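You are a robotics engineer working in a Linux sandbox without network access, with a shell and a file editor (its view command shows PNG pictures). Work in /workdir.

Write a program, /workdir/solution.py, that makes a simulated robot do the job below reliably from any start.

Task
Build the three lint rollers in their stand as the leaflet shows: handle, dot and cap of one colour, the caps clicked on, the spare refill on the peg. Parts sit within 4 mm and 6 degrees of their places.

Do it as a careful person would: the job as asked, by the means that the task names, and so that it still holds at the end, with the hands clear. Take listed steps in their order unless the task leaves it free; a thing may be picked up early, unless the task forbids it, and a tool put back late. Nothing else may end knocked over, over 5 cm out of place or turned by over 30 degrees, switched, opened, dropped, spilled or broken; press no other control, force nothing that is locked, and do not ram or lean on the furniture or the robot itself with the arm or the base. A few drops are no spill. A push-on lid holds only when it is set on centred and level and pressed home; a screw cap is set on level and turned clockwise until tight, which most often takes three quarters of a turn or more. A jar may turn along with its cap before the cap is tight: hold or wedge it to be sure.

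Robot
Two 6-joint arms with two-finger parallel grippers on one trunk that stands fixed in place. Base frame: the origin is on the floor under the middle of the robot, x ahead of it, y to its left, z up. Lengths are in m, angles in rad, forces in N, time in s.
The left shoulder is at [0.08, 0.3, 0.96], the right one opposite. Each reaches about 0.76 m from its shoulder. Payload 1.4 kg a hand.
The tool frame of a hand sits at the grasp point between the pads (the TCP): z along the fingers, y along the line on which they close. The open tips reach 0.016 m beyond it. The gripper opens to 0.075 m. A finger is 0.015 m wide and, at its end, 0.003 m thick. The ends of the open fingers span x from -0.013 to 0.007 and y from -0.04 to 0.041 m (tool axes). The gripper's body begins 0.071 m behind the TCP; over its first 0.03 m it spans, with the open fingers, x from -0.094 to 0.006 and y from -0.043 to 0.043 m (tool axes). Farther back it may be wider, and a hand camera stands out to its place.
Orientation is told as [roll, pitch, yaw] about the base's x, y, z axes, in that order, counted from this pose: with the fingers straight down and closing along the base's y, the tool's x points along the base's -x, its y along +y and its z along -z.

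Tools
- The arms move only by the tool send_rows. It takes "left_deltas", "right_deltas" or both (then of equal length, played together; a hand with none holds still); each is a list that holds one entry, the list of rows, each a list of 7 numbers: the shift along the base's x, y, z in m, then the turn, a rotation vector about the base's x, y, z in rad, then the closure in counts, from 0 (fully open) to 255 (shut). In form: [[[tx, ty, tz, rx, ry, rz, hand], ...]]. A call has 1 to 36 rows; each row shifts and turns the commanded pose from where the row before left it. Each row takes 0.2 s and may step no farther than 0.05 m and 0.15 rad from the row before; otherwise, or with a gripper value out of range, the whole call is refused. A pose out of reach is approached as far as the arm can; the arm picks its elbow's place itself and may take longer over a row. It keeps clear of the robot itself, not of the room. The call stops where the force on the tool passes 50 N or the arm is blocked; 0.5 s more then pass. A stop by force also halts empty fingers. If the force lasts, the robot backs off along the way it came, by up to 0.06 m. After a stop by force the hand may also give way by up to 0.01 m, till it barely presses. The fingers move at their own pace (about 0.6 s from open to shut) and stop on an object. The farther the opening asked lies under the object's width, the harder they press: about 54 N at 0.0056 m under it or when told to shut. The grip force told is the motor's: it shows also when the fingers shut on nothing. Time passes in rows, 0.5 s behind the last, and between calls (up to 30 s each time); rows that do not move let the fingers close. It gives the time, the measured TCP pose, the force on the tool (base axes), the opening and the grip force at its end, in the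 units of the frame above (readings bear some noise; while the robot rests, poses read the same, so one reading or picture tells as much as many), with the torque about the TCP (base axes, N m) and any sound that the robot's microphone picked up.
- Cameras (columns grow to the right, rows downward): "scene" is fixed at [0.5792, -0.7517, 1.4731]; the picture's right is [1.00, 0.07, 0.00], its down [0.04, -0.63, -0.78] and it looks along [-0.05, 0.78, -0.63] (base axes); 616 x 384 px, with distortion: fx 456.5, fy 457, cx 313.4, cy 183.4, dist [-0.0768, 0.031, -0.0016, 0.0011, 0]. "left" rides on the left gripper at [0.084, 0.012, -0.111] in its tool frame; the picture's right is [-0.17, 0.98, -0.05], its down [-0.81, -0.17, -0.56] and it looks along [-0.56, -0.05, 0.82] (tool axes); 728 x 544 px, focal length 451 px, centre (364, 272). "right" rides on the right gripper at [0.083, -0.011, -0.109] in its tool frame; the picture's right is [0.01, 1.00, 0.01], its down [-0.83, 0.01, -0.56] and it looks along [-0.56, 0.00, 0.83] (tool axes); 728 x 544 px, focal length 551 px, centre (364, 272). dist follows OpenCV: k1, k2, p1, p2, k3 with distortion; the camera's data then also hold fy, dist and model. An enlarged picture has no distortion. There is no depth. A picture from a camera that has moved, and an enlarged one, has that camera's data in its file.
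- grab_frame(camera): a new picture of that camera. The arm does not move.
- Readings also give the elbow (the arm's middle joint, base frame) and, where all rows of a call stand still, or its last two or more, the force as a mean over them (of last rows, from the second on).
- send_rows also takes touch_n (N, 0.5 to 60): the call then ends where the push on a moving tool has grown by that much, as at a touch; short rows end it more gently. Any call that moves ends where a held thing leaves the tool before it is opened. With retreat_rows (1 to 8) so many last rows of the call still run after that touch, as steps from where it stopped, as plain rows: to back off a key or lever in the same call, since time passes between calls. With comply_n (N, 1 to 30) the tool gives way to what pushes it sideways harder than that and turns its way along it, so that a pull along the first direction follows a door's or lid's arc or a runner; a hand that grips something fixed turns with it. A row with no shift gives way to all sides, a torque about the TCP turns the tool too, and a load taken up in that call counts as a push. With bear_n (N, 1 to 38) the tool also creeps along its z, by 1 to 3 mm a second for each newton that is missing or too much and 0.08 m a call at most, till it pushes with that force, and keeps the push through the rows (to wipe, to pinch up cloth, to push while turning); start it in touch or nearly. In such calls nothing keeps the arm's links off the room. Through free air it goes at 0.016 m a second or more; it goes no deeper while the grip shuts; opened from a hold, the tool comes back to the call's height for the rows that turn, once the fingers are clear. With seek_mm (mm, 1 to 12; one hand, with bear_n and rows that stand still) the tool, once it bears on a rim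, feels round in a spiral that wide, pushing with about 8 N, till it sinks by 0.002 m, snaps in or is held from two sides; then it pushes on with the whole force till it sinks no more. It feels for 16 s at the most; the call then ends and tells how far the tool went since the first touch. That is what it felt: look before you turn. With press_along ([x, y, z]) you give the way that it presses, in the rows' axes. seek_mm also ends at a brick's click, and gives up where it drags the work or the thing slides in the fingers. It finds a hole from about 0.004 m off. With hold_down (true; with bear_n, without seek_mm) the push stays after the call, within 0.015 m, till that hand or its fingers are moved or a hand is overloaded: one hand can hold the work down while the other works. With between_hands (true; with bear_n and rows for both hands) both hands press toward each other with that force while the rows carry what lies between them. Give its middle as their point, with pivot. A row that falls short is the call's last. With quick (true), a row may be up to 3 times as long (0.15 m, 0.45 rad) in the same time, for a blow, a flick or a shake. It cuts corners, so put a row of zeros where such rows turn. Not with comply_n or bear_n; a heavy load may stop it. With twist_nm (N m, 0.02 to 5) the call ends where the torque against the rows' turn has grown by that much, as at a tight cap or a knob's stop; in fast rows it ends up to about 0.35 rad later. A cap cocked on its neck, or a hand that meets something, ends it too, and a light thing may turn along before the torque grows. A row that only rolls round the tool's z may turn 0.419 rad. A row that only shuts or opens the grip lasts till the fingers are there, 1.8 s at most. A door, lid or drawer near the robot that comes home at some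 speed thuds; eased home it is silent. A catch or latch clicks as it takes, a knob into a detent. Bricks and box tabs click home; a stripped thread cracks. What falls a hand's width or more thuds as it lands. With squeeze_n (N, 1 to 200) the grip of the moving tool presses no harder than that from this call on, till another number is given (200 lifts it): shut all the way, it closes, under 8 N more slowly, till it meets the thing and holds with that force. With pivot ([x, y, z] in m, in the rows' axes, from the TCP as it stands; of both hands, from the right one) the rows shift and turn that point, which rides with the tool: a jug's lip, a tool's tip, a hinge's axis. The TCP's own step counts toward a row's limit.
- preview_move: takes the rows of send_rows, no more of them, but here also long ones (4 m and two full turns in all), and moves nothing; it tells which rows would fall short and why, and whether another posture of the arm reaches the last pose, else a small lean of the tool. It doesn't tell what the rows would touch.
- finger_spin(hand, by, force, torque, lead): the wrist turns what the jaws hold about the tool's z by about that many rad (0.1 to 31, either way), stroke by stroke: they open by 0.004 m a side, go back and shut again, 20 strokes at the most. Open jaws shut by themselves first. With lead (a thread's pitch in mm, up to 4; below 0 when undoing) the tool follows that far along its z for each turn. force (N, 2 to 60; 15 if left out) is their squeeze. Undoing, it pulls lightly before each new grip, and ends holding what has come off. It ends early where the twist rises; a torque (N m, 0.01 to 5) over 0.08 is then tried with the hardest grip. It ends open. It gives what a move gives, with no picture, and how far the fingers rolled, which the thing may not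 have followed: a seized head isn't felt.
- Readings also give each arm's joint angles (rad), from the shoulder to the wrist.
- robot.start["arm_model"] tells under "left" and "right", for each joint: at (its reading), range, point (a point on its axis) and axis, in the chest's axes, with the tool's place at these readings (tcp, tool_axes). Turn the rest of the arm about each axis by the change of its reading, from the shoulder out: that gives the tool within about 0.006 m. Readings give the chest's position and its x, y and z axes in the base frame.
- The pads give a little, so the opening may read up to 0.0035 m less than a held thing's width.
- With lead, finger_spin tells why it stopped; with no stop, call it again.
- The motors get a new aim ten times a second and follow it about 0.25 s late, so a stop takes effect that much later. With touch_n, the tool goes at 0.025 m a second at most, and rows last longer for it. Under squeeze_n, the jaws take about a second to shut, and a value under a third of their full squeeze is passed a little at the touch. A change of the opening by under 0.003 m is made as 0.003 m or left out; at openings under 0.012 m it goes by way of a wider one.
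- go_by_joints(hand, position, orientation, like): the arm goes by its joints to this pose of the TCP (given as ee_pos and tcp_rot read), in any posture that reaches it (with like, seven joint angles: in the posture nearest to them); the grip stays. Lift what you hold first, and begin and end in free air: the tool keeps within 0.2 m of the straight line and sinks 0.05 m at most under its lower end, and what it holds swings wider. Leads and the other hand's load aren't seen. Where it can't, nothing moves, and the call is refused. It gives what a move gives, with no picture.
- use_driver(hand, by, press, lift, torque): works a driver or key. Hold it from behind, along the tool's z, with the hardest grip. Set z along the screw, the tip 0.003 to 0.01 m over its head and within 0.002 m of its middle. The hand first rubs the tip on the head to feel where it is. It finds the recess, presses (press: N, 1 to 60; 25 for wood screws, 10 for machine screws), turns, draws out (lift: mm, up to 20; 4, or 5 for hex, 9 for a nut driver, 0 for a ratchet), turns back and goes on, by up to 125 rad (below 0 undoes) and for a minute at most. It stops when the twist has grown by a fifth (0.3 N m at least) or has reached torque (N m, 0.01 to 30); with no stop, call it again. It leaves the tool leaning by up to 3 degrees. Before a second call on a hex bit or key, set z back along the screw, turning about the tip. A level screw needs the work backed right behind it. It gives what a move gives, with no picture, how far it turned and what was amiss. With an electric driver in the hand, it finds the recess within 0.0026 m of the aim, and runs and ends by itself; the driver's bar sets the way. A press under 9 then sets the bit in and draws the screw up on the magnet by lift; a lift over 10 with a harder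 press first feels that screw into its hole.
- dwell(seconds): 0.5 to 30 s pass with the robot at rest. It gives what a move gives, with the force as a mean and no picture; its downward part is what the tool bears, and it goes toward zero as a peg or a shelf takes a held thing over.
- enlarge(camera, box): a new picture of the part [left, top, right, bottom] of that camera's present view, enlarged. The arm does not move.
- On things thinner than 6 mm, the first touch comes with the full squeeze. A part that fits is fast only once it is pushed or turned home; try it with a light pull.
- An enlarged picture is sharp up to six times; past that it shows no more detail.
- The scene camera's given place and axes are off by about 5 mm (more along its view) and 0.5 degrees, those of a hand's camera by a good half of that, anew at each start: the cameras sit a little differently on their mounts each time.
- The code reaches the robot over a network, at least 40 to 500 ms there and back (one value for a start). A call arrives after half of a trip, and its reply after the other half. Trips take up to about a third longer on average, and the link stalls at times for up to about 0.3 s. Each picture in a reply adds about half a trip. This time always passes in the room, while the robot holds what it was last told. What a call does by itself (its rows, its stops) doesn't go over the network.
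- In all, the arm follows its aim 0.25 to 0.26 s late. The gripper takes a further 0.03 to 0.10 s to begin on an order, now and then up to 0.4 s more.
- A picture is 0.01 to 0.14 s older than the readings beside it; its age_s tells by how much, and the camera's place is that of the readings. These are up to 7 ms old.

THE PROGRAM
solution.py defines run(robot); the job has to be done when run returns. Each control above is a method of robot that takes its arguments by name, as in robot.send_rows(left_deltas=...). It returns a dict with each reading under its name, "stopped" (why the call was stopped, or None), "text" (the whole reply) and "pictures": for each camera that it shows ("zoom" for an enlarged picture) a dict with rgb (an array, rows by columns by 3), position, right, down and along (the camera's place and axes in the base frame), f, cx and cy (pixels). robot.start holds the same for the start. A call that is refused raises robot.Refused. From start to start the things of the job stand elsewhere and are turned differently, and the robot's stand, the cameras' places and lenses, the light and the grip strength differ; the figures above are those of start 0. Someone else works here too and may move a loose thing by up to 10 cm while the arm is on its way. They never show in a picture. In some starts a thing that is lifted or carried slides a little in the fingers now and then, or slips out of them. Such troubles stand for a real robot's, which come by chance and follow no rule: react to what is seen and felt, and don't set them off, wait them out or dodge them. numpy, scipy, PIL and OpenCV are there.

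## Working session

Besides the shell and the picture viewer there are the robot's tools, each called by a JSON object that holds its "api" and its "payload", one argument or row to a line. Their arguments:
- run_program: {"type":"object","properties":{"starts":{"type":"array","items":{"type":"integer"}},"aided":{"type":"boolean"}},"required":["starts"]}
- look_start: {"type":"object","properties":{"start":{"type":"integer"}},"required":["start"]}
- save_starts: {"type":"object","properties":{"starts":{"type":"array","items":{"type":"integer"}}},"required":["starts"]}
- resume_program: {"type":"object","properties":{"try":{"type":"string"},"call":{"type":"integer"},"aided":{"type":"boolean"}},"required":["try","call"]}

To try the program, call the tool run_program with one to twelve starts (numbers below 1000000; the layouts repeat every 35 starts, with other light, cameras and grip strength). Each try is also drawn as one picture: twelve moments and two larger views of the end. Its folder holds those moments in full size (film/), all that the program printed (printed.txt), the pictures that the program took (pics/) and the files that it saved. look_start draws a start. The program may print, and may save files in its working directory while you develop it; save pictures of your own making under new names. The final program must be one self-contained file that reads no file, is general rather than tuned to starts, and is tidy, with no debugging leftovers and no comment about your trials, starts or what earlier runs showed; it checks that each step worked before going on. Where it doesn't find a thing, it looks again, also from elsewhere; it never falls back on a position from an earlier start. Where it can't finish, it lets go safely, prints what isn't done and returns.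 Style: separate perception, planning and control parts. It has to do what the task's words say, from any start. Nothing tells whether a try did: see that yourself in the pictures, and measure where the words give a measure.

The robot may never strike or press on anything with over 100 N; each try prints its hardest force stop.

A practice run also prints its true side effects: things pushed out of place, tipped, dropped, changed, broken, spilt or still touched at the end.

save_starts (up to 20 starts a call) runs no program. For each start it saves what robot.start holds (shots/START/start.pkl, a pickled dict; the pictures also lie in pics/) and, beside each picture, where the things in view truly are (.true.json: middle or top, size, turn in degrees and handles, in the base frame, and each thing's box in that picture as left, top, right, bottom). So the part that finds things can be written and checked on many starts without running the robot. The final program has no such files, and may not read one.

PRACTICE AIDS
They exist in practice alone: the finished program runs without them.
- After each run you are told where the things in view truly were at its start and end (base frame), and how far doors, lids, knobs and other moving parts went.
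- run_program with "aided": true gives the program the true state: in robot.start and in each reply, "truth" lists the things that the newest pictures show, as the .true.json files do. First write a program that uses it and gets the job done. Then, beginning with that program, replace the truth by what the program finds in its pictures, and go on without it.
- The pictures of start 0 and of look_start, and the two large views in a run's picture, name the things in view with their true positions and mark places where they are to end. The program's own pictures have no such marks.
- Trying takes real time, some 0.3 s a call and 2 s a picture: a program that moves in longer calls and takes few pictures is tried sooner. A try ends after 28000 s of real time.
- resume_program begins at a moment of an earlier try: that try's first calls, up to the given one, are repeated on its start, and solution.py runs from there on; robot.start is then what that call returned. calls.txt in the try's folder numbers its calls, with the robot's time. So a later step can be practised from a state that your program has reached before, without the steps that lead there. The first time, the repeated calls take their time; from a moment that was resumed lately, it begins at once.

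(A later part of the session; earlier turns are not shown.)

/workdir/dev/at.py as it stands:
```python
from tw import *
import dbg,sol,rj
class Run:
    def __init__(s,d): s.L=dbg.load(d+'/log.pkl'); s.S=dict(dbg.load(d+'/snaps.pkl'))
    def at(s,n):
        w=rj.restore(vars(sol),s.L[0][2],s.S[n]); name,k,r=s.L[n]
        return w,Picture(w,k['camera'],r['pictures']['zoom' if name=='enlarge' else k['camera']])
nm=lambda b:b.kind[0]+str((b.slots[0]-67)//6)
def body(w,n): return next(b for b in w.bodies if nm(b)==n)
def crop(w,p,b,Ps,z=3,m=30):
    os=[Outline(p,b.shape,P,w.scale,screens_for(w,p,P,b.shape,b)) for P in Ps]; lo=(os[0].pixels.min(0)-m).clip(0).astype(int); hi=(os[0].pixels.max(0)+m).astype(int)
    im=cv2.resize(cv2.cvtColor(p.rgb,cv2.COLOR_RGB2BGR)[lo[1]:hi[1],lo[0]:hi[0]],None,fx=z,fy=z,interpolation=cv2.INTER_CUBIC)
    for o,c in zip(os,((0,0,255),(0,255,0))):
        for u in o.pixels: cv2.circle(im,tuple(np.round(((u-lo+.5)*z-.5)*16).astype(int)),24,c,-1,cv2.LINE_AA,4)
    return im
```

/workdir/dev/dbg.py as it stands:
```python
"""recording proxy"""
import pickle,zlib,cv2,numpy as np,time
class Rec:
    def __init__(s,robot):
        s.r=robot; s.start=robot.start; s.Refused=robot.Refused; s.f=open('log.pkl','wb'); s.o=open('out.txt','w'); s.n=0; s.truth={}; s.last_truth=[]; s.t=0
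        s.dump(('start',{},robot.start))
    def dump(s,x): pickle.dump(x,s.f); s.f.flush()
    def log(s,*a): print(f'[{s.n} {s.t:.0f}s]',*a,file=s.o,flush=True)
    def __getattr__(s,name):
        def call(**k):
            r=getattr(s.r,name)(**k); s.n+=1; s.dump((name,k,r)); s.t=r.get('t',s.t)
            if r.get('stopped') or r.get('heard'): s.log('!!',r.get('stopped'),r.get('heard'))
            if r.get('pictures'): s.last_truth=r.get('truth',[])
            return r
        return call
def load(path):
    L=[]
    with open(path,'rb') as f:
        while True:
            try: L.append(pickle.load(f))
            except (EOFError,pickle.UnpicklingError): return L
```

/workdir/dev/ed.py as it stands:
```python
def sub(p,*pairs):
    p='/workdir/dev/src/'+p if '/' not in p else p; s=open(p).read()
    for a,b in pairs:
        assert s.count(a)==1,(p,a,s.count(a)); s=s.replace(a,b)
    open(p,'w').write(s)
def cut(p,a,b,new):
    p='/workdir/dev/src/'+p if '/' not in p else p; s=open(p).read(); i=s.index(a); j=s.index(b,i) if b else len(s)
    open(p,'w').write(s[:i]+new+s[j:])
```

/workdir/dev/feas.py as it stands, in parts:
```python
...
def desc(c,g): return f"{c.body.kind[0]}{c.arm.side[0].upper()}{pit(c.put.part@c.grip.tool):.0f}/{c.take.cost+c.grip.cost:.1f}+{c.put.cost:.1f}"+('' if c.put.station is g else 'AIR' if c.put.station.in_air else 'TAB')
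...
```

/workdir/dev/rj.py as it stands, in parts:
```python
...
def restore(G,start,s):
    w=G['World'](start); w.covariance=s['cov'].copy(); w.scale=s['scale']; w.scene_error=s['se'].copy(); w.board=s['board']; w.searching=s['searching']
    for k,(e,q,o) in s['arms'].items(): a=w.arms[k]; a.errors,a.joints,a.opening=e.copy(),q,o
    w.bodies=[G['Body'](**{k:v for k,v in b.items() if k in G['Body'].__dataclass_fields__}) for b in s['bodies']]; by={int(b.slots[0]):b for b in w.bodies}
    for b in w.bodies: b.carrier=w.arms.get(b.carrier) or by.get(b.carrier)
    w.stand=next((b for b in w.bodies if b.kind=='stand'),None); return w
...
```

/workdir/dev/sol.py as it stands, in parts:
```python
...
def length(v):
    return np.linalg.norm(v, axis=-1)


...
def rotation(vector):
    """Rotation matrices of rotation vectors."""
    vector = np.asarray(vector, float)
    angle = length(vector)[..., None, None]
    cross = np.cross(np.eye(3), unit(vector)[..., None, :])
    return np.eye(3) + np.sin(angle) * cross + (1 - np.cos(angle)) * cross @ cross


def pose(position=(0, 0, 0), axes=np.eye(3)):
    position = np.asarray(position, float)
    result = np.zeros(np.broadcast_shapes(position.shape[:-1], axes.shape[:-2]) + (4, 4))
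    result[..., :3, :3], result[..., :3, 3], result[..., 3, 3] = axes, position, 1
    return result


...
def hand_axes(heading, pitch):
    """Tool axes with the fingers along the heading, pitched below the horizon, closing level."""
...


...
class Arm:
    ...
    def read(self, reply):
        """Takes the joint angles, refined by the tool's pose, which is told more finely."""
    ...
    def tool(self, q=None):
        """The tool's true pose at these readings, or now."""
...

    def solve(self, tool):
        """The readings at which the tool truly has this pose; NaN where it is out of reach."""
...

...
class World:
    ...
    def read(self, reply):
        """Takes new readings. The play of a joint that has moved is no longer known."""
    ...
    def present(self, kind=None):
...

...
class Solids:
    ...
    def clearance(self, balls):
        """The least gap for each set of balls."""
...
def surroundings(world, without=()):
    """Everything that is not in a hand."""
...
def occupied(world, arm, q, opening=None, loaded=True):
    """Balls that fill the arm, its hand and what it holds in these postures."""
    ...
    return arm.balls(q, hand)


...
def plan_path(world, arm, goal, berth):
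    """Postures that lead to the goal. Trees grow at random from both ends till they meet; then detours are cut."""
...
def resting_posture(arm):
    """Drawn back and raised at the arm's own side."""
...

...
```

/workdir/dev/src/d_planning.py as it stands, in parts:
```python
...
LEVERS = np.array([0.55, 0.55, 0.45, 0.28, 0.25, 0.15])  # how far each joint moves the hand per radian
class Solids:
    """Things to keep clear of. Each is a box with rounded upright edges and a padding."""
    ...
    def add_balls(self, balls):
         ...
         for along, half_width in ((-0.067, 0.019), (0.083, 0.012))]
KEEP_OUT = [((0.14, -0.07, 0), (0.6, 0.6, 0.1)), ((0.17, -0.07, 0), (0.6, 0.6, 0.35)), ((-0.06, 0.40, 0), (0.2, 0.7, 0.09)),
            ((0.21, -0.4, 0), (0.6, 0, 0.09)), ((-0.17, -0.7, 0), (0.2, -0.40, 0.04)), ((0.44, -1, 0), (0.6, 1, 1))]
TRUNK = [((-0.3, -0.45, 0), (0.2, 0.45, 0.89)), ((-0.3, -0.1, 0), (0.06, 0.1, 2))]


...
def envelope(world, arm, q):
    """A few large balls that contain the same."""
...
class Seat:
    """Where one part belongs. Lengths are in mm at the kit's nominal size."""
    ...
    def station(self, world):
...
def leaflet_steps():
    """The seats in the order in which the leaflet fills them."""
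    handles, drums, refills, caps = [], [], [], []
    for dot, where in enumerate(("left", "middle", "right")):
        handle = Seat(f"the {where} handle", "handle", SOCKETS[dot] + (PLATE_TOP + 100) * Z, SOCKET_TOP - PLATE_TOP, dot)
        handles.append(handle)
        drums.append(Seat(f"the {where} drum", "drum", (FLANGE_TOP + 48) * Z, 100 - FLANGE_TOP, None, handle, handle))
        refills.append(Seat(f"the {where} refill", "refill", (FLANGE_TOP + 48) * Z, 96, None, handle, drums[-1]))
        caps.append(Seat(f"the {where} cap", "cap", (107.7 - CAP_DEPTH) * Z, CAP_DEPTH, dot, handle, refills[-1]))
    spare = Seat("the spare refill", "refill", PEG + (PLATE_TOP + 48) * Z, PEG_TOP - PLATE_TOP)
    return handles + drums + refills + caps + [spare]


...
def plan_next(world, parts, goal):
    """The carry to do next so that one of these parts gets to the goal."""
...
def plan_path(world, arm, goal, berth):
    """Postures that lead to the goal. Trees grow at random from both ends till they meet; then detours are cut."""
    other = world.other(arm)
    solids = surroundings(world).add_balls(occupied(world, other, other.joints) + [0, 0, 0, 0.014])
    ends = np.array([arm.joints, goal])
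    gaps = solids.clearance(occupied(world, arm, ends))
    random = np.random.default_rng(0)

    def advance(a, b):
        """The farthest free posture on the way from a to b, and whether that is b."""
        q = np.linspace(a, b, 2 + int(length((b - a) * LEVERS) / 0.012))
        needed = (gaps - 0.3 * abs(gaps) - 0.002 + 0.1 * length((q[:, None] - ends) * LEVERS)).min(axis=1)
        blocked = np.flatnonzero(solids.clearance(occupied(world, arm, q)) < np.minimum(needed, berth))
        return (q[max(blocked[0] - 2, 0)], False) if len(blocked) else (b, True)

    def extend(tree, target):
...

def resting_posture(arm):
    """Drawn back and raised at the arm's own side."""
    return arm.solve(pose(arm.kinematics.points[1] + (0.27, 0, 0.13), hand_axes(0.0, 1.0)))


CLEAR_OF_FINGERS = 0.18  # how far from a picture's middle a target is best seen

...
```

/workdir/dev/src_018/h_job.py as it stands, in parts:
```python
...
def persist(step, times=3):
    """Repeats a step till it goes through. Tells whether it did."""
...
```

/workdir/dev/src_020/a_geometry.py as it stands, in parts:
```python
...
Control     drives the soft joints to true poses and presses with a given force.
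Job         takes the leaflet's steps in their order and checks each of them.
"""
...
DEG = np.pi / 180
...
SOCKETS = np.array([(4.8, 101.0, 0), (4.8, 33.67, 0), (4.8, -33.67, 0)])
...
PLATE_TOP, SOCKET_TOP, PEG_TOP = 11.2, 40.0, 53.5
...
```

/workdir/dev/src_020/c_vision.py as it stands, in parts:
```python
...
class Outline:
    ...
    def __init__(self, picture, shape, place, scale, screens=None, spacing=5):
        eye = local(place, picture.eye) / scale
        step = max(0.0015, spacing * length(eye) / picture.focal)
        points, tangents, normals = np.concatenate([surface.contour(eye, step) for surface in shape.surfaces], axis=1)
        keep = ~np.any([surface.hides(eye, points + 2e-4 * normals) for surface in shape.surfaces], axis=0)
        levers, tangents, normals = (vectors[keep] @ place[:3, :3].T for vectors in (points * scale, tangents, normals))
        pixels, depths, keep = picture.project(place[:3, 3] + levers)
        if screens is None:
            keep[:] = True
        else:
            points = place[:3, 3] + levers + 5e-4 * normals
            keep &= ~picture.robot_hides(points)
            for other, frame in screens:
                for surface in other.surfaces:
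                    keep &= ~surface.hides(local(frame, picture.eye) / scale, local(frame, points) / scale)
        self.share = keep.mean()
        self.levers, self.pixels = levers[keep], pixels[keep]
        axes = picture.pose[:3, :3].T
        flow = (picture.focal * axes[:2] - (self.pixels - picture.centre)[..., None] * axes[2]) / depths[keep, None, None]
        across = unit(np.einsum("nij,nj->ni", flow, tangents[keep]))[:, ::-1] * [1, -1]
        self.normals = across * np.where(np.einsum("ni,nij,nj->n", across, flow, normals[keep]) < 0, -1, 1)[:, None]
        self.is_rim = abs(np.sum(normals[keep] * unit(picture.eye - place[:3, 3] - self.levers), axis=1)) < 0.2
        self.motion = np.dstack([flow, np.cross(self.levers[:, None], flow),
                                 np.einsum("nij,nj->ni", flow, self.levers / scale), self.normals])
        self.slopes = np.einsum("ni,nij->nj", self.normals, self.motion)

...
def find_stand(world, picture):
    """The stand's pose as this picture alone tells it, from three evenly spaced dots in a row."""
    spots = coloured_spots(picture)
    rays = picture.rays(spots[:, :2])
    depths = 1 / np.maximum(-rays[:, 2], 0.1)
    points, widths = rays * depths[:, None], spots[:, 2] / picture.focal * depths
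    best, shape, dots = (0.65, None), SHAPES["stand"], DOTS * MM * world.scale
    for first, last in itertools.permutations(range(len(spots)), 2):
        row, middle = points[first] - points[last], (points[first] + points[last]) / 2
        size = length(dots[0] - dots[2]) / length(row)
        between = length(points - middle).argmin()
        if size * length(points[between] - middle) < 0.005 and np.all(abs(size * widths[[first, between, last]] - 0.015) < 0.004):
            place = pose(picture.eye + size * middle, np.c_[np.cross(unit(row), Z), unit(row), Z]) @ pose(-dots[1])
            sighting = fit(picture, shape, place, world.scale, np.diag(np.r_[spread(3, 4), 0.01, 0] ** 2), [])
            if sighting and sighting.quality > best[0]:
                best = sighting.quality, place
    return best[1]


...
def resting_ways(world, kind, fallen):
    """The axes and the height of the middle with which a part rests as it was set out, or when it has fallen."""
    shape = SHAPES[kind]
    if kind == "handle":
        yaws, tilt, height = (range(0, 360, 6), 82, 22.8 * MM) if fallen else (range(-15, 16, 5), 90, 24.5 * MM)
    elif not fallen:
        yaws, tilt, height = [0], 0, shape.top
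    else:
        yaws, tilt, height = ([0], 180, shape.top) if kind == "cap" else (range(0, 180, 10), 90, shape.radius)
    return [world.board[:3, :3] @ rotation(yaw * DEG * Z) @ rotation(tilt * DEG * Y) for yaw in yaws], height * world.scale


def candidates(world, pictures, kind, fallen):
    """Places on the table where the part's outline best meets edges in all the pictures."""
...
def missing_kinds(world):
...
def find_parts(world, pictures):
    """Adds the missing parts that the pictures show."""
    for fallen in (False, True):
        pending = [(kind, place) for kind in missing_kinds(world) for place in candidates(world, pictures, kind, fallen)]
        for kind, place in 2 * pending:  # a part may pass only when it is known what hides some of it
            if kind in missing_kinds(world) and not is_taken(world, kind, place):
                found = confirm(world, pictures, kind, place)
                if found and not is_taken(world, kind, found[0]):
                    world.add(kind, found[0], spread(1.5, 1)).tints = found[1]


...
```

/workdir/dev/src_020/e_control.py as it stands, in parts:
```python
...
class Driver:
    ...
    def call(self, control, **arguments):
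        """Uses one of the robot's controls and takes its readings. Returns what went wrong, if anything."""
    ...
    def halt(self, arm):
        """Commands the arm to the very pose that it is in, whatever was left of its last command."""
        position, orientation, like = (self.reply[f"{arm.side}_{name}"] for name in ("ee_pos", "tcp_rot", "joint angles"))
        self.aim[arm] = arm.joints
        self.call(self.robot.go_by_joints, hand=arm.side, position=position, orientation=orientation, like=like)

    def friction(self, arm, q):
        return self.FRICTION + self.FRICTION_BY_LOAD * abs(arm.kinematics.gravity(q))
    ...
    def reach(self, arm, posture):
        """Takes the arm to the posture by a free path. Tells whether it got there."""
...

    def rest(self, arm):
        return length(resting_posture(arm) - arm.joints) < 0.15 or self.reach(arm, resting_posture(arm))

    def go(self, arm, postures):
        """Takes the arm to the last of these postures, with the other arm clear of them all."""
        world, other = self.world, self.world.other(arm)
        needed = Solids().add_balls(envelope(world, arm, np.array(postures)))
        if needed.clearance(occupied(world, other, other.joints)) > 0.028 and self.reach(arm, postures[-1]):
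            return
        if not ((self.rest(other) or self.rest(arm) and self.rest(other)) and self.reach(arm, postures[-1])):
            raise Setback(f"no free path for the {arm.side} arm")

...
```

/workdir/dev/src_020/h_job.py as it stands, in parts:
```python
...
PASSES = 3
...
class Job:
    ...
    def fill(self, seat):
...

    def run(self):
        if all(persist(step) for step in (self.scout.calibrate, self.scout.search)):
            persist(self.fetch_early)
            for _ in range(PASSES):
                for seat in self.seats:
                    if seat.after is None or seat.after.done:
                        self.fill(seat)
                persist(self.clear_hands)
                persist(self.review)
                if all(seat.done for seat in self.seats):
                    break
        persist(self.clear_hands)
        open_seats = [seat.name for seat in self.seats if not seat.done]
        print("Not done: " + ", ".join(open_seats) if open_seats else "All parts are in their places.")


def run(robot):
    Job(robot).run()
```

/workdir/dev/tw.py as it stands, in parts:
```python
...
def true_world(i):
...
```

```bash
cd /workdir; cat dev/hook.py | head -90; cat dev/aa.py; cat dev/sm.sh dev/sh.sh; dev/sh.sh 020_start74 355 368 '' 220 | head -50
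```

```text
import dbg,rj,pickle,numpy as np,cv2,os,time,traceback,resource
def run(robot,G,prepare=None):
    np.set_printoptions(suppress=True,precision=3,linewidth=220)
    r=dbg.Rec(robot); Job,Scout,Hands,Seat,D=(G[k] for k in('Job','Scout','Hands','Seat','Driver')); job=Job(r); w=job.world; os.makedirs('ov',exist_ok=True); G['print']=lambda *a:r.log('PRINT',*a); Arm=G['Arm']; length=G['length']
    nm=lambda b:b.kind[0]+str((b.slots[0]-67)//6); SN=open('snaps.pkl','wb')
    def wrap(cls,name,pre=None,post=None):
        f=cls[name] if isinstance(cls,dict) else getattr(cls,name)
        def g(*a,**k):
            if pre: pre(*a,**k)
            x=f(*a,**k)
            if post: post(x,*a,**k)
            return x
        if isinstance(cls,dict): cls[name]=g
        else: setattr(cls,name,g)
    st={}
    def post_pic(x,p,*a): p.n=r.n; p.truth=r.last_truth
    wrap(G['Picture'],'__init__',post=post_pic)
    def pre_obs(w,p): st['m']={b:(b.misses,b.pose) for b in w.bodies}; st['q']={}; pickle.dump((p.n,rj.snap(w)),SN); SN.flush()
    wrap(G,'fit',post=lambda x,*a:st.__setitem__('f',x))
    wrap(G,'observe_body',post=lambda x,w,p,b:st['q'].__setitem__(b,st['f']))
    def true(p,b):
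        T=[np.array(t['centre']) for t in p.truth if b.kind in t['name']]; c=w.place(b)[:3,3]
        e=min((c-t for t in T),key=length,default=None); return None if e is None or length(e)>.04 else e
    def post_obs(seen,w,p):
        im=cv2.cvtColor(p.rgb,cv2.COLOR_RGB2BGR).copy(); miss=[b for b in w.bodies if b.misses>st['m'][b][0]]
        mv=[f"{nm(b)}:{length((b.pose-st['m'][b][1])[:3,3])*1e3:.1f}mm,{np.degrees(G['angle_between'](b.pose[:3,2],st['m'][b][1][:3,2])):.1f}d" for b in seen if b.kind!='stand' and (length((b.pose-st['m'][b][1])[:3,3])>.0025 or G['angle_between'](b.pose[:3,2],st['m'][b][1][:3,2])>.04)]
        for b in seen+miss:
            P=w.place(b); o=G['Outline'](p,b.shape,P,w.scale,G['screens_for'](w,p,P,b.shape,b),8)
            for u in o.pixels: cv2.circle(im,tuple(np.round(u*16).astype(int)),12 if b in seen else 24,(255,0,255) if b in seen else (0,0,255),-1,cv2.LINE_AA,4)
        cv2.putText(im,f'{p.n} {p.camera}',(5,25),0,.9,(0,255,255),2); cv2.imwrite(f'ov/{p.n:04d}.jpg',im); te=[]
        for b in seen:
            if isinstance(b.carrier,Arm) and b.carrier.side!=p.camera and st.get('seat'):
                e,f=true(p,b),true(p,st['seat'].base(w))
                if e is not None and f is not None: te=['err',((e-f)[:2]*1e3).round(1)]
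        r.log('   pic',p.camera,' '.join(map(nm,seen)),*(['MISS',*[f"{nm(b)}:{st['q'][b].quality:.2f}" for b in miss]] if miss else []),*(['MOVED',*mv] if mv else []),*te)
    wrap(G,'observe',pre_obs,post_obs)
    pit=lambda T:np.degrees(np.arctan2(-T[2,2],-T[2,0]))
    def post_plan(c,w,parts,goal):
        pickle.dump((-r.n,rj.snap(w)),SN); SN.flush()
        r.log('  plan',f"{nm(c.body)} {c.arm.side} cost {c.cost:.1f} take {c.take and round(float(c.take.cost),1)} put {c.put.cost:.1f} pitch {pit(c.put.part@c.grip.tool):.0f} h {c.grip.tool[2,3]*1e3:.0f} rel {c.put.release} {'GOAL' if c.put.station is goal else 'AIR' if c.put.station.in_air else 'TABLE'}" if c.arm else 'NONE')
    wrap(G,'plan_next',post=post_plan)
    wrap(G,'plan_path',post=lambda x,*a:x or (r.log('  NOPATH',a[1].side,a[2]),pickle.dump((-r.n,rj.snap(w)),SN)))
    def post_view(x,w,a,t,turn,**k):
        if x is None: return r.log('  NOVIEW',a.side)
        d=t-(a.tool(x)@a.mount)[:3,3]; r.log(f'    view {a.side} head {np.degrees(np.arctan2(d[1],d[0])):.0f} elev {np.degrees(np.arcsin(-d[2]/length(d))):.0f} d {length(d):.2f}')
    wrap(G,'plan_view',post=post_view)
    wrap(G,'find_parts',post=lambda x,*a:r.log('found',' '.join(f'{nm(b)}{w.place(b)[:3,3]}' for b in w.carried(None)),'missing',G['missing_kinds'](w),'scale',round(w.scale,3)))
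    def pre_fill(s,seat): st['seat']=seat; st['was']=seat.done; seat.done or r.log('FILL',seat.name)
    wrap(Job,'fill',pre_fill,lambda x,s,seat:st['was'] or r.log('DONE' if seat.done else 'FAILED',seat.name))
    for C,ns in((Hands,('grasp','set_down','hand_over','press_again','line_up','put_away','let_go')),(Scout,('is_there','search')),(Job,('review',))):
        for n in ns: wrap(C,n,lambda s,*a,n=n:r.log('  '+n,nm(a[0]) if n=='is_there' else ''))
    wrap(Hands,'enter',post=lambda x,s,seat,c,a:r.log('  enter','ok' if x else 'NOTIN',*a*1e3)); wrap(Hands,'click_on',post=lambda x,*a:x or r.log('  NOCLICK'))
    wrap(Seat,'offset',post=lambda x,s,*a:r.log('    offset',(np.array(x)*1e3).round(1),'sunk',round((s.entry(w)-x[2])*1e3,1)))
    err=lambda a,T:((a.tool()-T)[:3,3]*1e3).round(1)
    wrap(D,'settle',post=lambda x,s,a,T,*k:r.log('    settle',err(a,T)))
    wrap(D,'slide',post=lambda x,s,a,T,*k:r.log('    slide',err(a,T),'F',s.reply[a.side+'_ft_force']))
    wrap(D,'travel',post=lambda x,s,a,p,*k:r.log('    travel',a.side,len(p),err(a,a.tool(p[-1])),*(['FAR'] if length(err(a,a.tool(p[-1])))>14 else [])))
    wrap(D,'press',post=lambda x,s,a,T,F,*k,**kk:r.log('    press',F,err(a,T),'F',s.reply[a.side+'_ft_force']))
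    wrap(D,'close',post=lambda x,s,a,F:r.log('    close',a.opening,s.reply[a.side+'_grasp_force']))
    t0=time.time(); c0=time.process_time()
    try:
        if prepare: prepare(job,r)
        job.run()
    except BaseException: r.log('CRASH',traceback.format_exc()); raise
    finally: r.log('END real',round(time.time()-t0),'cpu',round(time.process_time()-c0),'done',sum(s.done for s in job.seats),'MB',resource.getrusage(0).ru_maxrss//1024)
from at import *
import glob
for d in sorted(glob.glob(sys.argv[1])):
    L=dbg.load(d+'/log.pkl'); w=World(L[0][2]); out=[]; mins=[]
    for n,(name,k,r) in enumerate(L):
        if name!='send_rows' or not isinstance(r,dict) or 'left_ee_pos' not in r: continue
        w.read(r); A,B=w.arms['left'],w.arms['right']
        a,b=occupied(w,A,A.joints),occupied(w,B,B.joints)
        D=length(a[:,None,:3]-b[None,:,:3])-a[:,None,3]-b[None,:,3]; i,j=np.unravel_index(D.argmin(),D.shape)
        ks=[x for x in r if 'reach' in x]
        if ks: out.append((n,round(D.min()*1e3),i,j,r[ks[0]].split(':')[1][:45]))
        else: mins.append((round(D.min()*1e3),n,int(i),int(j)))
    print(d[-12:],len(a),sorted(mins)[:2],len(out))
    for o in out[:8]: print('    ',*o)
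#!/bin/bash
for d in "$@"; do echo "== $d notin $(grep -c NOTIN $d/out.txt) snaps $(grep -c 'snap' $d/out.txt) $(grep END $d/out.txt)"; grep -E "FAILED|PRINT|NOPATH|NOVIEW|FAR|CRASH|!!|NONE|press_again|put_away|let_go|  search" $d/out.txt | grep -v -E "None snap|All parts" | tail -n +2 | cut -c1-130 | awk '!s[$0]++' | head -25; done
#!/bin/bash
awk -F'[][ ]' -v a=$2 -v b=$3 '$2>=a && $2<=b' /workdir/runs/$1/out.txt | cut -c1-${5:-150} | grep -v -E "${4:-view (left|right)|settle}" | awk '!s[$0]++' | tr -s ' '
[355 1115s] slide [0.1 0.9 3.5] F [1.1, -2.5, -1.9]
[356 1115s] pic left r2 r3
[358 1123s] slide [-0.9 -4.1 8.7] F [2.0, -3.9, -0.9]
[359 1123s] pic left r2 r3
[361 1129s] close 0.0441 16.1
[362 1135s] slide [-0.5 3.9 -8.3] F [1.0, -0.3, -0.5]
[363 1135s] pic left r2
[363 1135s] plan r2 left cost 3.3 take None put 3.3 pitch 18 h 33 rel 0.045 GOAL
[365 1143s] PRINT the right arm stopped (row 28 (row 28: the arm would meet the other arm; short by 0.004 m and 0.017 rad))
[367 1154s] travel left 1 [-0.8 0.1 -6.1]
[368 1162s] travel left 1 [ 1. 0.2 -5.3]
```

```bash
cd /workdir/dev; export OMP_NUM_THREADS=1 OPENBLAS_NUM_THREADS=1; cat at.py np.py rj.py | head -70
```

```text
from tw import *
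import dbg,sol,rj
class Run:
    def __init__(s,d): s.L=dbg.load(d+'/log.pkl'); s.S=dict(dbg.load(d+'/snaps.pkl'))
    def at(s,n):
        w=rj.restore(vars(sol),s.L[0][2],s.S[n]); name,k,r=s.L[n]
        return w,Picture(w,k['camera'],r['pictures']['zoom' if name=='enlarge' else k['camera']])
nm=lambda b:b.kind[0]+str((b.slots[0]-67)//6)
def body(w,n): return next(b for b in w.bodies if nm(b)==n)
def crop(w,p,b,Ps,z=3,m=30):
    os=[Outline(p,b.shape,P,w.scale,screens_for(w,p,P,b.shape,b)) for P in Ps]; lo=(os[0].pixels.min(0)-m).clip(0).astype(int); hi=(os[0].pixels.max(0)+m).astype(int)
    im=cv2.resize(cv2.cvtColor(p.rgb,cv2.COLOR_RGB2BGR)[lo[1]:hi[1],lo[0]:hi[0]],None,fx=z,fy=z,interpolation=cv2.INTER_CUBIC)
    for o,c in zip(os,((0,0,255),(0,255,0))):
        for u in o.pixels: cv2.circle(im,tuple(np.round(((u-lo+.5)*z-.5)*16).astype(int)),24,c,-1,cv2.LINE_AA,4)
    return im
"""replan at the first 'plan NONE' of runs"""
from at import *
from feas import desc
import re,time
for d in sys.argv[1:]:
    t=open(d+'/out.txt').read(); m=re.search(r'\[(\d+) \d+s\] PRINT (.*): no way',t); n=int(m.group(1))
    st=pickle.load(open(d+'/log.pkl','rb'))[2]; w=rj.restore(vars(sol),st,dict(dbg.load(d+'/snaps.pkl'))[-n]); seats=leaflet_steps()
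    for s in seats[:3]: s.part=next((h for h in w.carried(w.stand,'handle') if abs(h.pose[1,3]-s.middle[1]*MM)<.02),None)
    seat=next(s for s in seats if s.name==m.group(2)); b=max(w.carried(None,seat.kind),key=lambda b:b.slots[0]); g=seat.station(w); t0=time.time()
    c=plan_next(w,[b],g); print(d[-8:],seat.name,b.pose[:3,3],local(w.board,b.pose[:3,3]),b.pose[:3,2].round(2),desc(c,g) if c.arm else None,round(c.cost,1),c.arm and c.grip.tool[2,3].round(3),round(time.time()-t0))
"""replay a run with its own code up to call N; save snapshot"""
import sys,pickle,dbg,numpy as np
class Stop(Exception): pass
def snap(w):
    ref=lambda c:None if c is None else c.side if hasattr(c,'side') else int(c.slots[0])
    return dict(cov=w.covariance.astype(np.float64),scale=w.scale,se=w.scene_error.copy(),board=w.board,searching=w.searching,
      arms={s:(a.errors.copy(),a.joints,a.opening) for s,a in w.arms.items()},bodies=[{**b.__dict__,'carrier':ref(b.carrier)} for b in w.bodies])
def restore(G,start,s):
    w=G['World'](start); w.covariance=s['cov'].copy(); w.scale=s['scale']; w.scene_error=s['se'].copy(); w.board=s['board']; w.searching=s['searching']
    for k,(e,q,o) in s['arms'].items(): a=w.arms[k]; a.errors,a.joints,a.opening=e.copy(),q,o
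    w.bodies=[G['Body'](**{k:v for k,v in b.items() if k in G['Body'].__dataclass_fields__}) for b in s['bodies']]; by={int(b.slots[0]):b for b in w.bodies}
    for b in w.bodies: b.carrier=w.arms.get(b.carrier) or by.get(b.carrier)
    w.stand=next((b for b in w.bodies if b.kind=='stand'),None); return w
if __name__=='__main__':
    d=sys.argv[1]; L=dbg.load(d+'/log.pkl'); G={'__name__':'__main__'}; exec(open(d+'/solution.py').read().split("import sys; sys.path")[0],G); S={}
    class Fake:
        start=L[0][2]; n=0; Refused=Stop
        def __getattr__(s,name):
            def f(**k):
                s.n+=1; assert L[s.n][0]==name,(s.n,name)
                if name!='send_rows': S[s.n]=snap(job.world)
                return L[s.n][2]
            return f
    job=G['Job'](Fake())
    try: job.run()
    finally:
        with open(d+'/snaps.pkl','wb') as f:
            for x in S.items(): pickle.dump(x,f)
        print(max(S))
```

```bash
cd /workdir/dev; export OMP_NUM_THREADS=1 OPENBLAS_NUM_THREADS=1; cat > t1.py <<'E'
from at import *
d='../runs/020_start74'
L=dbg.load(d+'/log.pkl'); S=dict(dbg.load(d+'/snaps.pkl'))
w=rj.restore(vars(sol),L[0][2],S[-363]); A,B=w.arms['left'],w.arms['right']
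def gap(q):
    a,b=occupied(w,A,A.joints),occupied(w,B,q)
    D=length(a[:,None,:3]-b[None,:,:3])-a[:,None,3]-b[None,:,3]; i,j=np.unravel_index(D.argmin(),D.shape); return round(D.min()*1e3),i,j
print(gap(B.joints),gap(resting_posture(B)),B.tool()[:3,3],A.tool()[:3,3])
print(surroundings(w).clearance(occupied(w,B,np.array([B.joints,resting_posture(B)]))))
for berth in (.022,.009):
    p=plan_path(w,B,resting_posture(B),berth); print(berth,p and len(p))
    if p:
        for a,b in itertools.pairwise([B.joints,*p]): print([gap(q)[0] for q in np.linspace(a,b,25)])
print(len(L[364][1]['right_deltas'][0]), L[364][2]['text'][:600])
q0=B.joints; w.read(L[364][2]); print(q0,B.joints,p,gap(B.joints))
E
python3 t1.py
```

```text
(69, np.int64(9), np.int64(6)) (-3, np.int64(9), np.int64(21)) [ 0.5798 -0.0094  1.0566] [ 0.3917 -0.322   0.9197]
[0.03 0.03]
0.022 2
[69, 71, 73, 75, 77, 80, 82, 77, 71, 65, 60, 55, 50, 46, 43, 40, 38, 37, 37, 37, 38, 40, 42, 45, 49]
[49, 47, 45, 44, 43, 41, 40, 40, 40, 40, 41, 42, 44, 46, 44, 38, 32, 27, 21, 16, 11, 6, 2, -1, -3]
0.009 2
[69, 72, 75, 79, 81, 83, 84, 85, 80, 75, 71, 66, 62, 58, 54, 51, 48, 46, 44, 43, 43, 43, 43, 45, 47]
[47, 44, 41, 40, 38, 36, 34, 33, 32, 32, 33, 34, 36, 38, 41, 43, 36, 29, 22, 16, 10, 5, 1, -2, -3]
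35 t: 1141.8
left_ee_pos: [0.3895, -0.3208, 0.9179]
left_tcp_rot: [-0.143, -1.197, -0.904]
left_ft_force: [-1.0, 4.0, -1.2]
left_moment: [-0.05, -0.02, 0.0]
left_gripper_width: 0.0439
left_grasp_force: 16.4
left_joint angles: [1.086, 1.037, 0.0, 0.97, -0.065, 1.597, 0.066]
left_elbow: [0.1749, 0.081, 1.095]
right_ee_pos: [0.3451, -0.2971, 1.0968]
right_tcp_rot: [0.014, -0.546, -0.086]
right_ft_force: [2.5, -1.1, 2.4]
right_moment: [0.01, 0.02, 0.04]
right_gripper_width: 0.0595
right_grasp_force: 0.1
right_joint angles: [0.021, -0.194, 0.0, 1.571, 1.22, 1.613, 0.091]
right_elbow: [0.029, -0.3011, 
[0.4968 0.5278 1.2018 0.3664 1.5507 0.0524] [ 0.0203 -0.1941  1.5716  1.2194  1.6121  0.091 ] [array([0.3852, 0.3235, 0.8867, 1.0986, 1.6365, 0.1231]), array([ 0.0177, -0.1969,  1.6137,  1.2039,  1.608 ,  0.0921])] (2, np.int64(9), np.int64(17))
```

```bash
cd /workdir/dev; export OMP_NUM_THREADS=1 OPENBLAS_NUM_THREADS=1; cat ed.py; awk 'length>120{print FILENAME":"FNR": "length}' src/*.py; cat > e1.py <<'E'
from ed import *
cut('d_planning.py','def resting_posture(arm):','CLEAR_OF_FINGERS = ','''def plan_rest(world, arm, reserved=()):
    """A posture drawn back and raised at the arm's own side, swung outward as far as the other arm needs."""
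    other, shoulder = world.other(arm), arm.kinematics.points[1]
    swings = np.sign(shoulder[1]) * np.array([0, 0.3, 0.6, 0.9])
    q = arm.solve(pose(shoulder + rotation(np.outer(swings, Z)) @ (0.27, 0, 0.13), hand_axes(swings, 1.0)))
    needed = Solids().add_balls(envelope(world, other, np.array([other.joints, *reserved])))
    return q[needed.clearance(occupied(world, arm, q)).argmax()]


''')
E
cat ../dev/feas.py
```

```text
def sub(p,*pairs):
    p='/workdir/dev/src/'+p if '/' not in p else p; s=open(p).read()
    for a,b in pairs:
        assert s.count(a)==1,(p,a,s.count(a)); s=s.replace(a,b)
    open(p,'w').write(s)
def cut(p,a,b,new):
    p='/workdir/dev/src/'+p if '/' not in p else p; s=open(p).read(); i=s.index(a); j=s.index(b,i) if b else len(s)
    open(p,'w').write(s[:i]+new+s[j:])
src/c_vision.py:100: 122
src/c_vision.py:289: 130
src/c_vision.py:326: 123
src/c_vision.py:403: 121
src/d_planning.py:56: 124
src/d_planning.py:229: 121
src/e_control.py:64: 122
"""plans a whole job in truth worlds"""
from tw import *
import time
def pit(T): return np.degrees(np.arctan2(-T[2,2],-T[2,0]))
def desc(c,g): return f"{c.body.kind[0]}{c.arm.side[0].upper()}{pit(c.put.part@c.grip.tool):.0f}/{c.take.cost+c.grip.cost:.1f}+{c.put.cost:.1f}"+('' if c.put.station is g else 'AIR' if c.put.station.in_air else 'TAB')
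def job(w,show=3.):
    out=[]
    for a in w.arms.values(): a.joints=resting_posture(a)
    for b in w.carried(None):
        if b.kind not in('stand','handle'):
            c=plan_fetching(w,b)
            if c.arm: out.append('FETCH'+desc(c,None)); w.put(b,c.put.part,spread(1,1))
    for seat in leaflet_steps():
        col=('orange','teal','blue')[seat.dot] if seat.dot is not None else None
        for _ in range(5):
            P=[b for b in w.present(seat.kind) if b.carrier is None and b.colour==col]; g=seat.station(w); c=plan_next(w,P,g)
            if not c.arm: out.append(seat.kind+'NONE'); b=P[0]; break
            b=c.body
            if c.put.station is not g or max(c.take.cost+c.grip.cost,c.put.cost)>show: out.append(desc(c,g))
            if c.put.station is g or c.put.station.in_air: break
            w.put(b,c.put.part,spread(1,1))
        else: out.append('LOOP'); b=P[0]
        w.put(b,pose(seat.middle*MM*w.scale),spread(1,1),seat.base(w)); seat.part=b
    return out
if __name__=='__main__':
  for i in map(int,sys.argv[1:]):
    t0=time.time(); out=job(true_world(i)); print(i,f'{time.time()-t0:.0f}s',' '.join(out),flush=True)
```

```bash
cd /workdir/dev; export OMP_NUM_THREADS=1 OPENBLAS_NUM_THREADS=1; cat >> e1.py <<'E'
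sub('d_planning.py',
('''    solids = surroundings(world).add_balls(occupied(world, other, other.joints) + [0, 0, 0, 0.014])
    ends = np.array([arm.joints, goal])
    gaps = solids.clearance(occupied(world, arm, ends))
    random = np.random.default_rng(0)
''','''    hazards = surroundings(world), Solids().add_balls(occupied(world, other, other.joints) + [0, 0, 0, 0.014])
    ends = np.array([arm.joints, goal])
    end_gaps = np.array([[solids.clearance(occupied(world, arm, ends))] for solids in hazards])
    random = np.random.default_rng(0)
'''),
('''        needed = (gaps - 0.3 * abs(gaps) - 0.002 + 0.1 * length((q[:, None] - ends) * LEVERS)).min(axis=1)
        blocked = np.flatnonzero(solids.clearance(occupied(world, arm, q)) < np.minimum(needed, berth))
''','''        needed = end_gaps - 0.3 * abs(end_gaps) - 0.002 + 0.1 * length((q[:, None] - ends) * LEVERS)
        balls = occupied(world, arm, q)
        gaps = np.array([solids.clearance(balls) for solids in hazards])
        blocked = np.flatnonzero((gaps < needed.min(axis=2).clip(None, berth)).any(axis=0))
'''),
('''KEEP_OUT = [((0.14, -0.07, 0), (0.6, 0.6, 0.1)), ((0.17, -0.07, 0), (0.6, 0.6, 0.35)), ((-0.06, 0.40, 0), (0.2, 0.7, 0.09)),
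            ((0.21, -0.4, 0), (0.6, 0, 0.09)), ((-0.17, -0.7, 0), (0.2, -0.40, 0.04)), ((0.44, -1, 0), (0.6, 1, 1))]
''','''KEEP_OUT = [((0.14, -0.07, 0), (0.6, 0.6, 0.1)), ((0.17, -0.07, 0), (0.6, 0.6, 0.35)),
            ((-0.06, 0.40, 0), (0.2, 0.7, 0.09)), ((0.21, -0.4, 0), (0.6, 0, 0.09)),
            ((-0.17, -0.7, 0), (0.2, -0.40, 0.04)), ((0.44, -1, 0), (0.6, 1, 1))]
'''),
('''        handle = Seat(f"the {where} handle", "handle", SOCKETS[dot] + (PLATE_TOP + 100) * Z, SOCKET_TOP - PLATE_TOP, dot)
''','''        floor = SOCKETS[dot] + PLATE_TOP * Z
        handle = Seat(f"the {where} handle", "handle", floor + 100 * Z, SOCKET_TOP - PLATE_TOP, dot)
'''))
sub('e_control.py',
('''        position, orientation, like = (self.reply[f"{arm.side}_{name}"] for name in ("ee_pos", "tcp_rot", "joint angles"))
        self.aim[arm] = arm.joints
        self.call(self.robot.go_by_joints, hand=arm.side, position=position, orientation=orientation, like=like)
''','''        self.aim[arm] = arm.joints
        self.call(self.robot.go_by_joints, hand=arm.side, position=self.reply[f"{arm.side}_ee_pos"],
                  orientation=self.reply[f"{arm.side}_tcp_rot"], like=self.reply[f"{arm.side}_joint angles"])
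'''),
('''    def rest(self, arm):
        return length(resting_posture(arm) - arm.joints) < 0.15 or self.reach(arm, resting_posture(arm))
''','''    def rest(self, arm, reserved=()):
        """Takes the arm out of the way, also of the postures that are reserved for the other one."""
        posture = plan_rest(self.world, arm, reserved)
        return length(posture - arm.joints) < 0.15 or self.reach(arm, posture)
'''),
('''        if not ((self.rest(other) or self.rest(arm) and self.rest(other)) and self.reach(arm, postures[-1])):
''','''        is_clear = self.rest(other, postures) or self.rest(arm) and self.rest(other, postures)
        if not (is_clear and self.reach(arm, postures[-1])):
'''))
sub('c_vision.py',
('''        self.levers, self.pixels = levers[keep], pixels[keep]
''','''        self.levers, self.pixels, depths = levers[keep], pixels[keep], depths[keep, None, None]
'''),
('''axes[2]) / depths[keep, None, None]''','''axes[2]) / depths'''),
('''        if size * length(points[between] - middle) < 0.005 and np.all(abs(size * widths[[first, between, last]] - 0.015) < 0.004):
''','''        are_dots = np.all(abs(size * widths[[first, between, last]] - 0.015) < 0.004)
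        if are_dots and size * length(points[between] - middle) < 0.005:
'''),
('''    return [world.board[:3, :3] @ rotation(yaw * DEG * Z) @ rotation(tilt * DEG * Y) for yaw in yaws], height * world.scale
''','''    ways = [world.board[:3, :3] @ rotation(yaw * DEG * Z) @ rotation(tilt * DEG * Y) for yaw in yaws]
    return ways, height * world.scale
'''),
('''        pending = [(kind, place) for kind in missing_kinds(world) for place in candidates(world, pictures, kind, fallen)]
''','''        pending = [(kind, place) for kind in missing_kinds(world)
                   for place in candidates(world, pictures, kind, fallen)]
'''))
sub('a_geometry.py',('''Job         takes''','''Skills      look about, and take, pass on, set down and fit a part.
Job         takes'''))
sub('/workdir/dev/feas.py',('resting_posture(a)','plan_rest(w,a)'))
E
python3 e1.py && python3 build.py && grep -n resting_posture src/*.py *.py | grep -v "^sol" | head; timeout 550 python3 feas.py 1 3 10 16
```

```text
e1.py:2:cut('d_planning.py','def resting_posture(arm):','CLEAR_OF_FINGERS = ','''def plan_rest(world, arm, reserved=()):
e1.py:48:        return length(resting_posture(arm) - arm.joints) < 0.15 or self.reach(arm, resting_posture(arm))
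e1.py:77:sub('/workdir/dev/feas.py',('resting_posture(a)','plan_rest(w,a)'))
h3.py:13:        d.travel(a,[resting_posture(a)])
h4.py:14:        pickle.dump(out,open('exp.pkl','wb')); d.travel(a,[resting_posture(a)])
t1.py:8:print(gap(B.joints),gap(resting_posture(B)),B.tool()[:3,3],A.tool()[:3,3])
t1.py:9:print(surroundings(w).clearance(occupied(w,B,np.array([B.joints,resting_posture(B)]))))
t1.py:11:    p=plan_path(w,B,resting_posture(B),berth); print(berth,p and len(p))
1 78s hL-12/3.4+0.9 rR30/0.1+3.3 rR36/0.4+3.3 rR36/0.2+3.3
3 428s hL14/0.3+0.2AIR hL14/0.3+0.2AIR hL14/0.3+0.2AIR dR48/0.1+0.1TAB dR48/1.1+0.1TAB rL24/0.1+3.3 rL18/0.2+3.3 rR18/0.2+3.4 cR36/6.8+0.8TAB cL42/0.7+3.2
```

```bash
cd /workdir/dev; ps aux | grep -c "feas.py"; grep -n "def plan_rest" -A8 src/d_planning.py; awk 'length>120{print FILENAME":"FNR": "length}' src/*.py; grep -n "def plan_carry" -A11 src/d_planning.py
```

```text
1
484:def plan_rest(world, arm, reserved=()):
485-    """A posture drawn back and raised at the arm's own side, swung outward as far as the other arm needs."""
486-    other, shoulder = world.other(arm), arm.kinematics.points[1]
487-    swings = np.sign(shoulder[1]) * np.array([0, 0.3, 0.6, 0.9])
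488-    q = arm.solve(pose(shoulder + rotation(np.outer(swings, Z)) @ (0.27, 0, 0.13), hand_axes(swings, 1.0)))
489-    needed = Solids().add_balls(envelope(world, other, np.array([other.joints, *reserved])))
490-    return q[needed.clearance(occupied(world, arm, q)).argmax()]
491-
492-
319:def plan_carry(world, body, takes, goal, solids):
320-    """The cheapest way to end one of these carries at the goal."""
321-    best = Carry(np.inf)
322-    for arm in world.arms.values():
323-        begun = [carry for carry in takes if carry.arm is arm and carry.cost < best.cost]
324-        for carry, put in zip(begun, plan_strokes(world, arm, body, [carry.grip for carry in begun], goal, solids)):
325-            if carry.cost + put.cost < best.cost:
326-                best = replace(carry, cost=carry.cost + put.cost, put=put)
327-    return best
328-
329-
330-def plan_takeover(world, body, station, goal, giver, posture):
```

```bash
cd /workdir/dev; export OMP_NUM_THREADS=1 OPENBLAS_NUM_THREADS=1; cat > e2.py <<'E'
from ed import *
sub('d_planning.py',('''    for arm in world.arms.values():
        begun = [carry for carry in takes if carry.arm is arm and carry.cost < best.cost]
''','''    for (low, high), arm in itertools.product(itertools.pairwise((0, 1, 2, 4, np.inf)), world.arms.values()):
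        begun = [carry for carry in takes if carry.arm is arm and low <= carry.cost < min(high, best.cost)]
'''),
('''    """The cheapest way to end one of these carries at the goal."""''','''    """The cheapest way to end one of these carries at the goal. Those that begin cheaply are tried first."""'''))
E
python3 e2.py; python3 build.py; cat > t2.py <<'E'
from feas import *
import cProfile,pstats
w=true_world(3)
for a in w.arms.values(): a.joints=plan_rest(w,a)
seat=leaflet_steps()[0]; P=[b for b in w.present('handle') if b.colour=='orange']; g=seat.station(w)
pr=cProfile.Profile(); pr.enable(); c=plan_next(w,P,g); pr.disable(); print(desc(c,g),c.cost)
pstats.Stats(pr).sort_stats('cumtime').print_stats(12)
E
python3 t2.py | cut -c1-140 | tail -22
```

```text
hL14/0.3+0.2AIR 5.981003738502784
         58762397 function calls (58745090 primitive calls) in 183.185 seconds

   Ordered by: cumulative time
   List reduced from 214 to 12 due to restriction <12>

   ncalls  tottime  percall  cumtime  percall filename:lineno(function)
        1    0.000    0.000  183.204  183.204 /workdir/dev/sol.py:1453(plan_next)
  16995/2    0.023    0.000  183.204   91.602 {built-in method builtins.min}
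        2    0.008    0.004  183.203   91.602 /workdir/dev/sol.py:1391(plan_route)
        2    0.000    0.000  180.761   90.380 /workdir/dev/sol.py:1457(<genexpr>)
      247    1.396    0.006  180.618    0.731 /workdir/dev/sol.py:1289(plan_strokes)
       13    0.003    0.000  178.987   13.768 /workdir/dev/sol.py:1338(plan_takes)
       11    0.004    0.000  173.966   15.815 /workdir/dev/sol.py:1358(plan_takeover)
    26314   58.636    0.002  134.313    0.005 /workdir/dev/sol.py:1063(clearance)
  5022986   44.252    0.000   44.252    0.000 {method 'reduce' of 'numpy.ufunc' objects}
   722443    0.504    0.000   26.883    0.000 {method 'max' of 'numpy.ndarray' objects}
     8852    0.256    0.000   20.464    0.002 /workdir/dev/sol.py:429(solve)
```

```bash
cd /workdir/dev; export OMP_NUM_THREADS=1 OPENBLAS_NUM_THREADS=1; grep -c "pairwise((0, 1, 2, 4" src/d_planning.py; cat > e3.py <<'E'
from ed import *
cut('h_job.py','    def run(self):','def run(robot):','''    def build(self):
        """Fills the seats in their order; what the review finds amiss is taken up again."""
        persist(self.fetch_early)
        for _ in range(PASSES):
            for seat in self.seats:
                if seat.after is None or seat.after.done:
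                    self.fill(seat)
            persist(self.clear_hands)
            persist(self.review)
            if all(seat.done for seat in self.seats):
                return

    def run(self):
        try:
            if persist(self.scout.calibrate) and persist(self.scout.search):
                self.build()
        finally:
            persist(self.clear_hands)
            open_seats = [seat.name for seat in self.seats if not seat.done]
            print("Not done: " + ", ".join(open_seats) if open_seats else "All parts are in their places.")


''')
E
python3 e3.py; python3 build.py final; tail -32 ../solution.py; cp -r src src_021; cd ..; python3 -c "import solution; print('ok')"
```

```text
1
        for body in self.held_parts():
            self.hands.put_away(body)
        for body in self.world.carried(None):
            carry = plan_fetching(self.world, body) if body.kind not in ("stand", "handle") else Carry(np.inf)
            if carry.arm:
                self.hands.take(carry)
                self.hands.set_down(carry)

    def build(self):
        """Fills the seats in their order; what the review finds amiss is taken up again."""
        persist(self.fetch_early)
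        for _ in range(PASSES):
            for seat in self.seats:
                if seat.after is None or seat.after.done:
                    self.fill(seat)
            persist(self.clear_hands)
            persist(self.review)
            if all(seat.done for seat in self.seats):
                return

    def run(self):
        try:
            if persist(self.scout.calibrate) and persist(self.scout.search):
                self.build()
        finally:
            persist(self.clear_hands)
            open_seats = [seat.name for seat in self.seats if not seat.done]
            print("Not done: " + ", ".join(open_seats) if open_seats else "All parts are in their places.")


def run(robot):
    Job(robot).run()
ok
```

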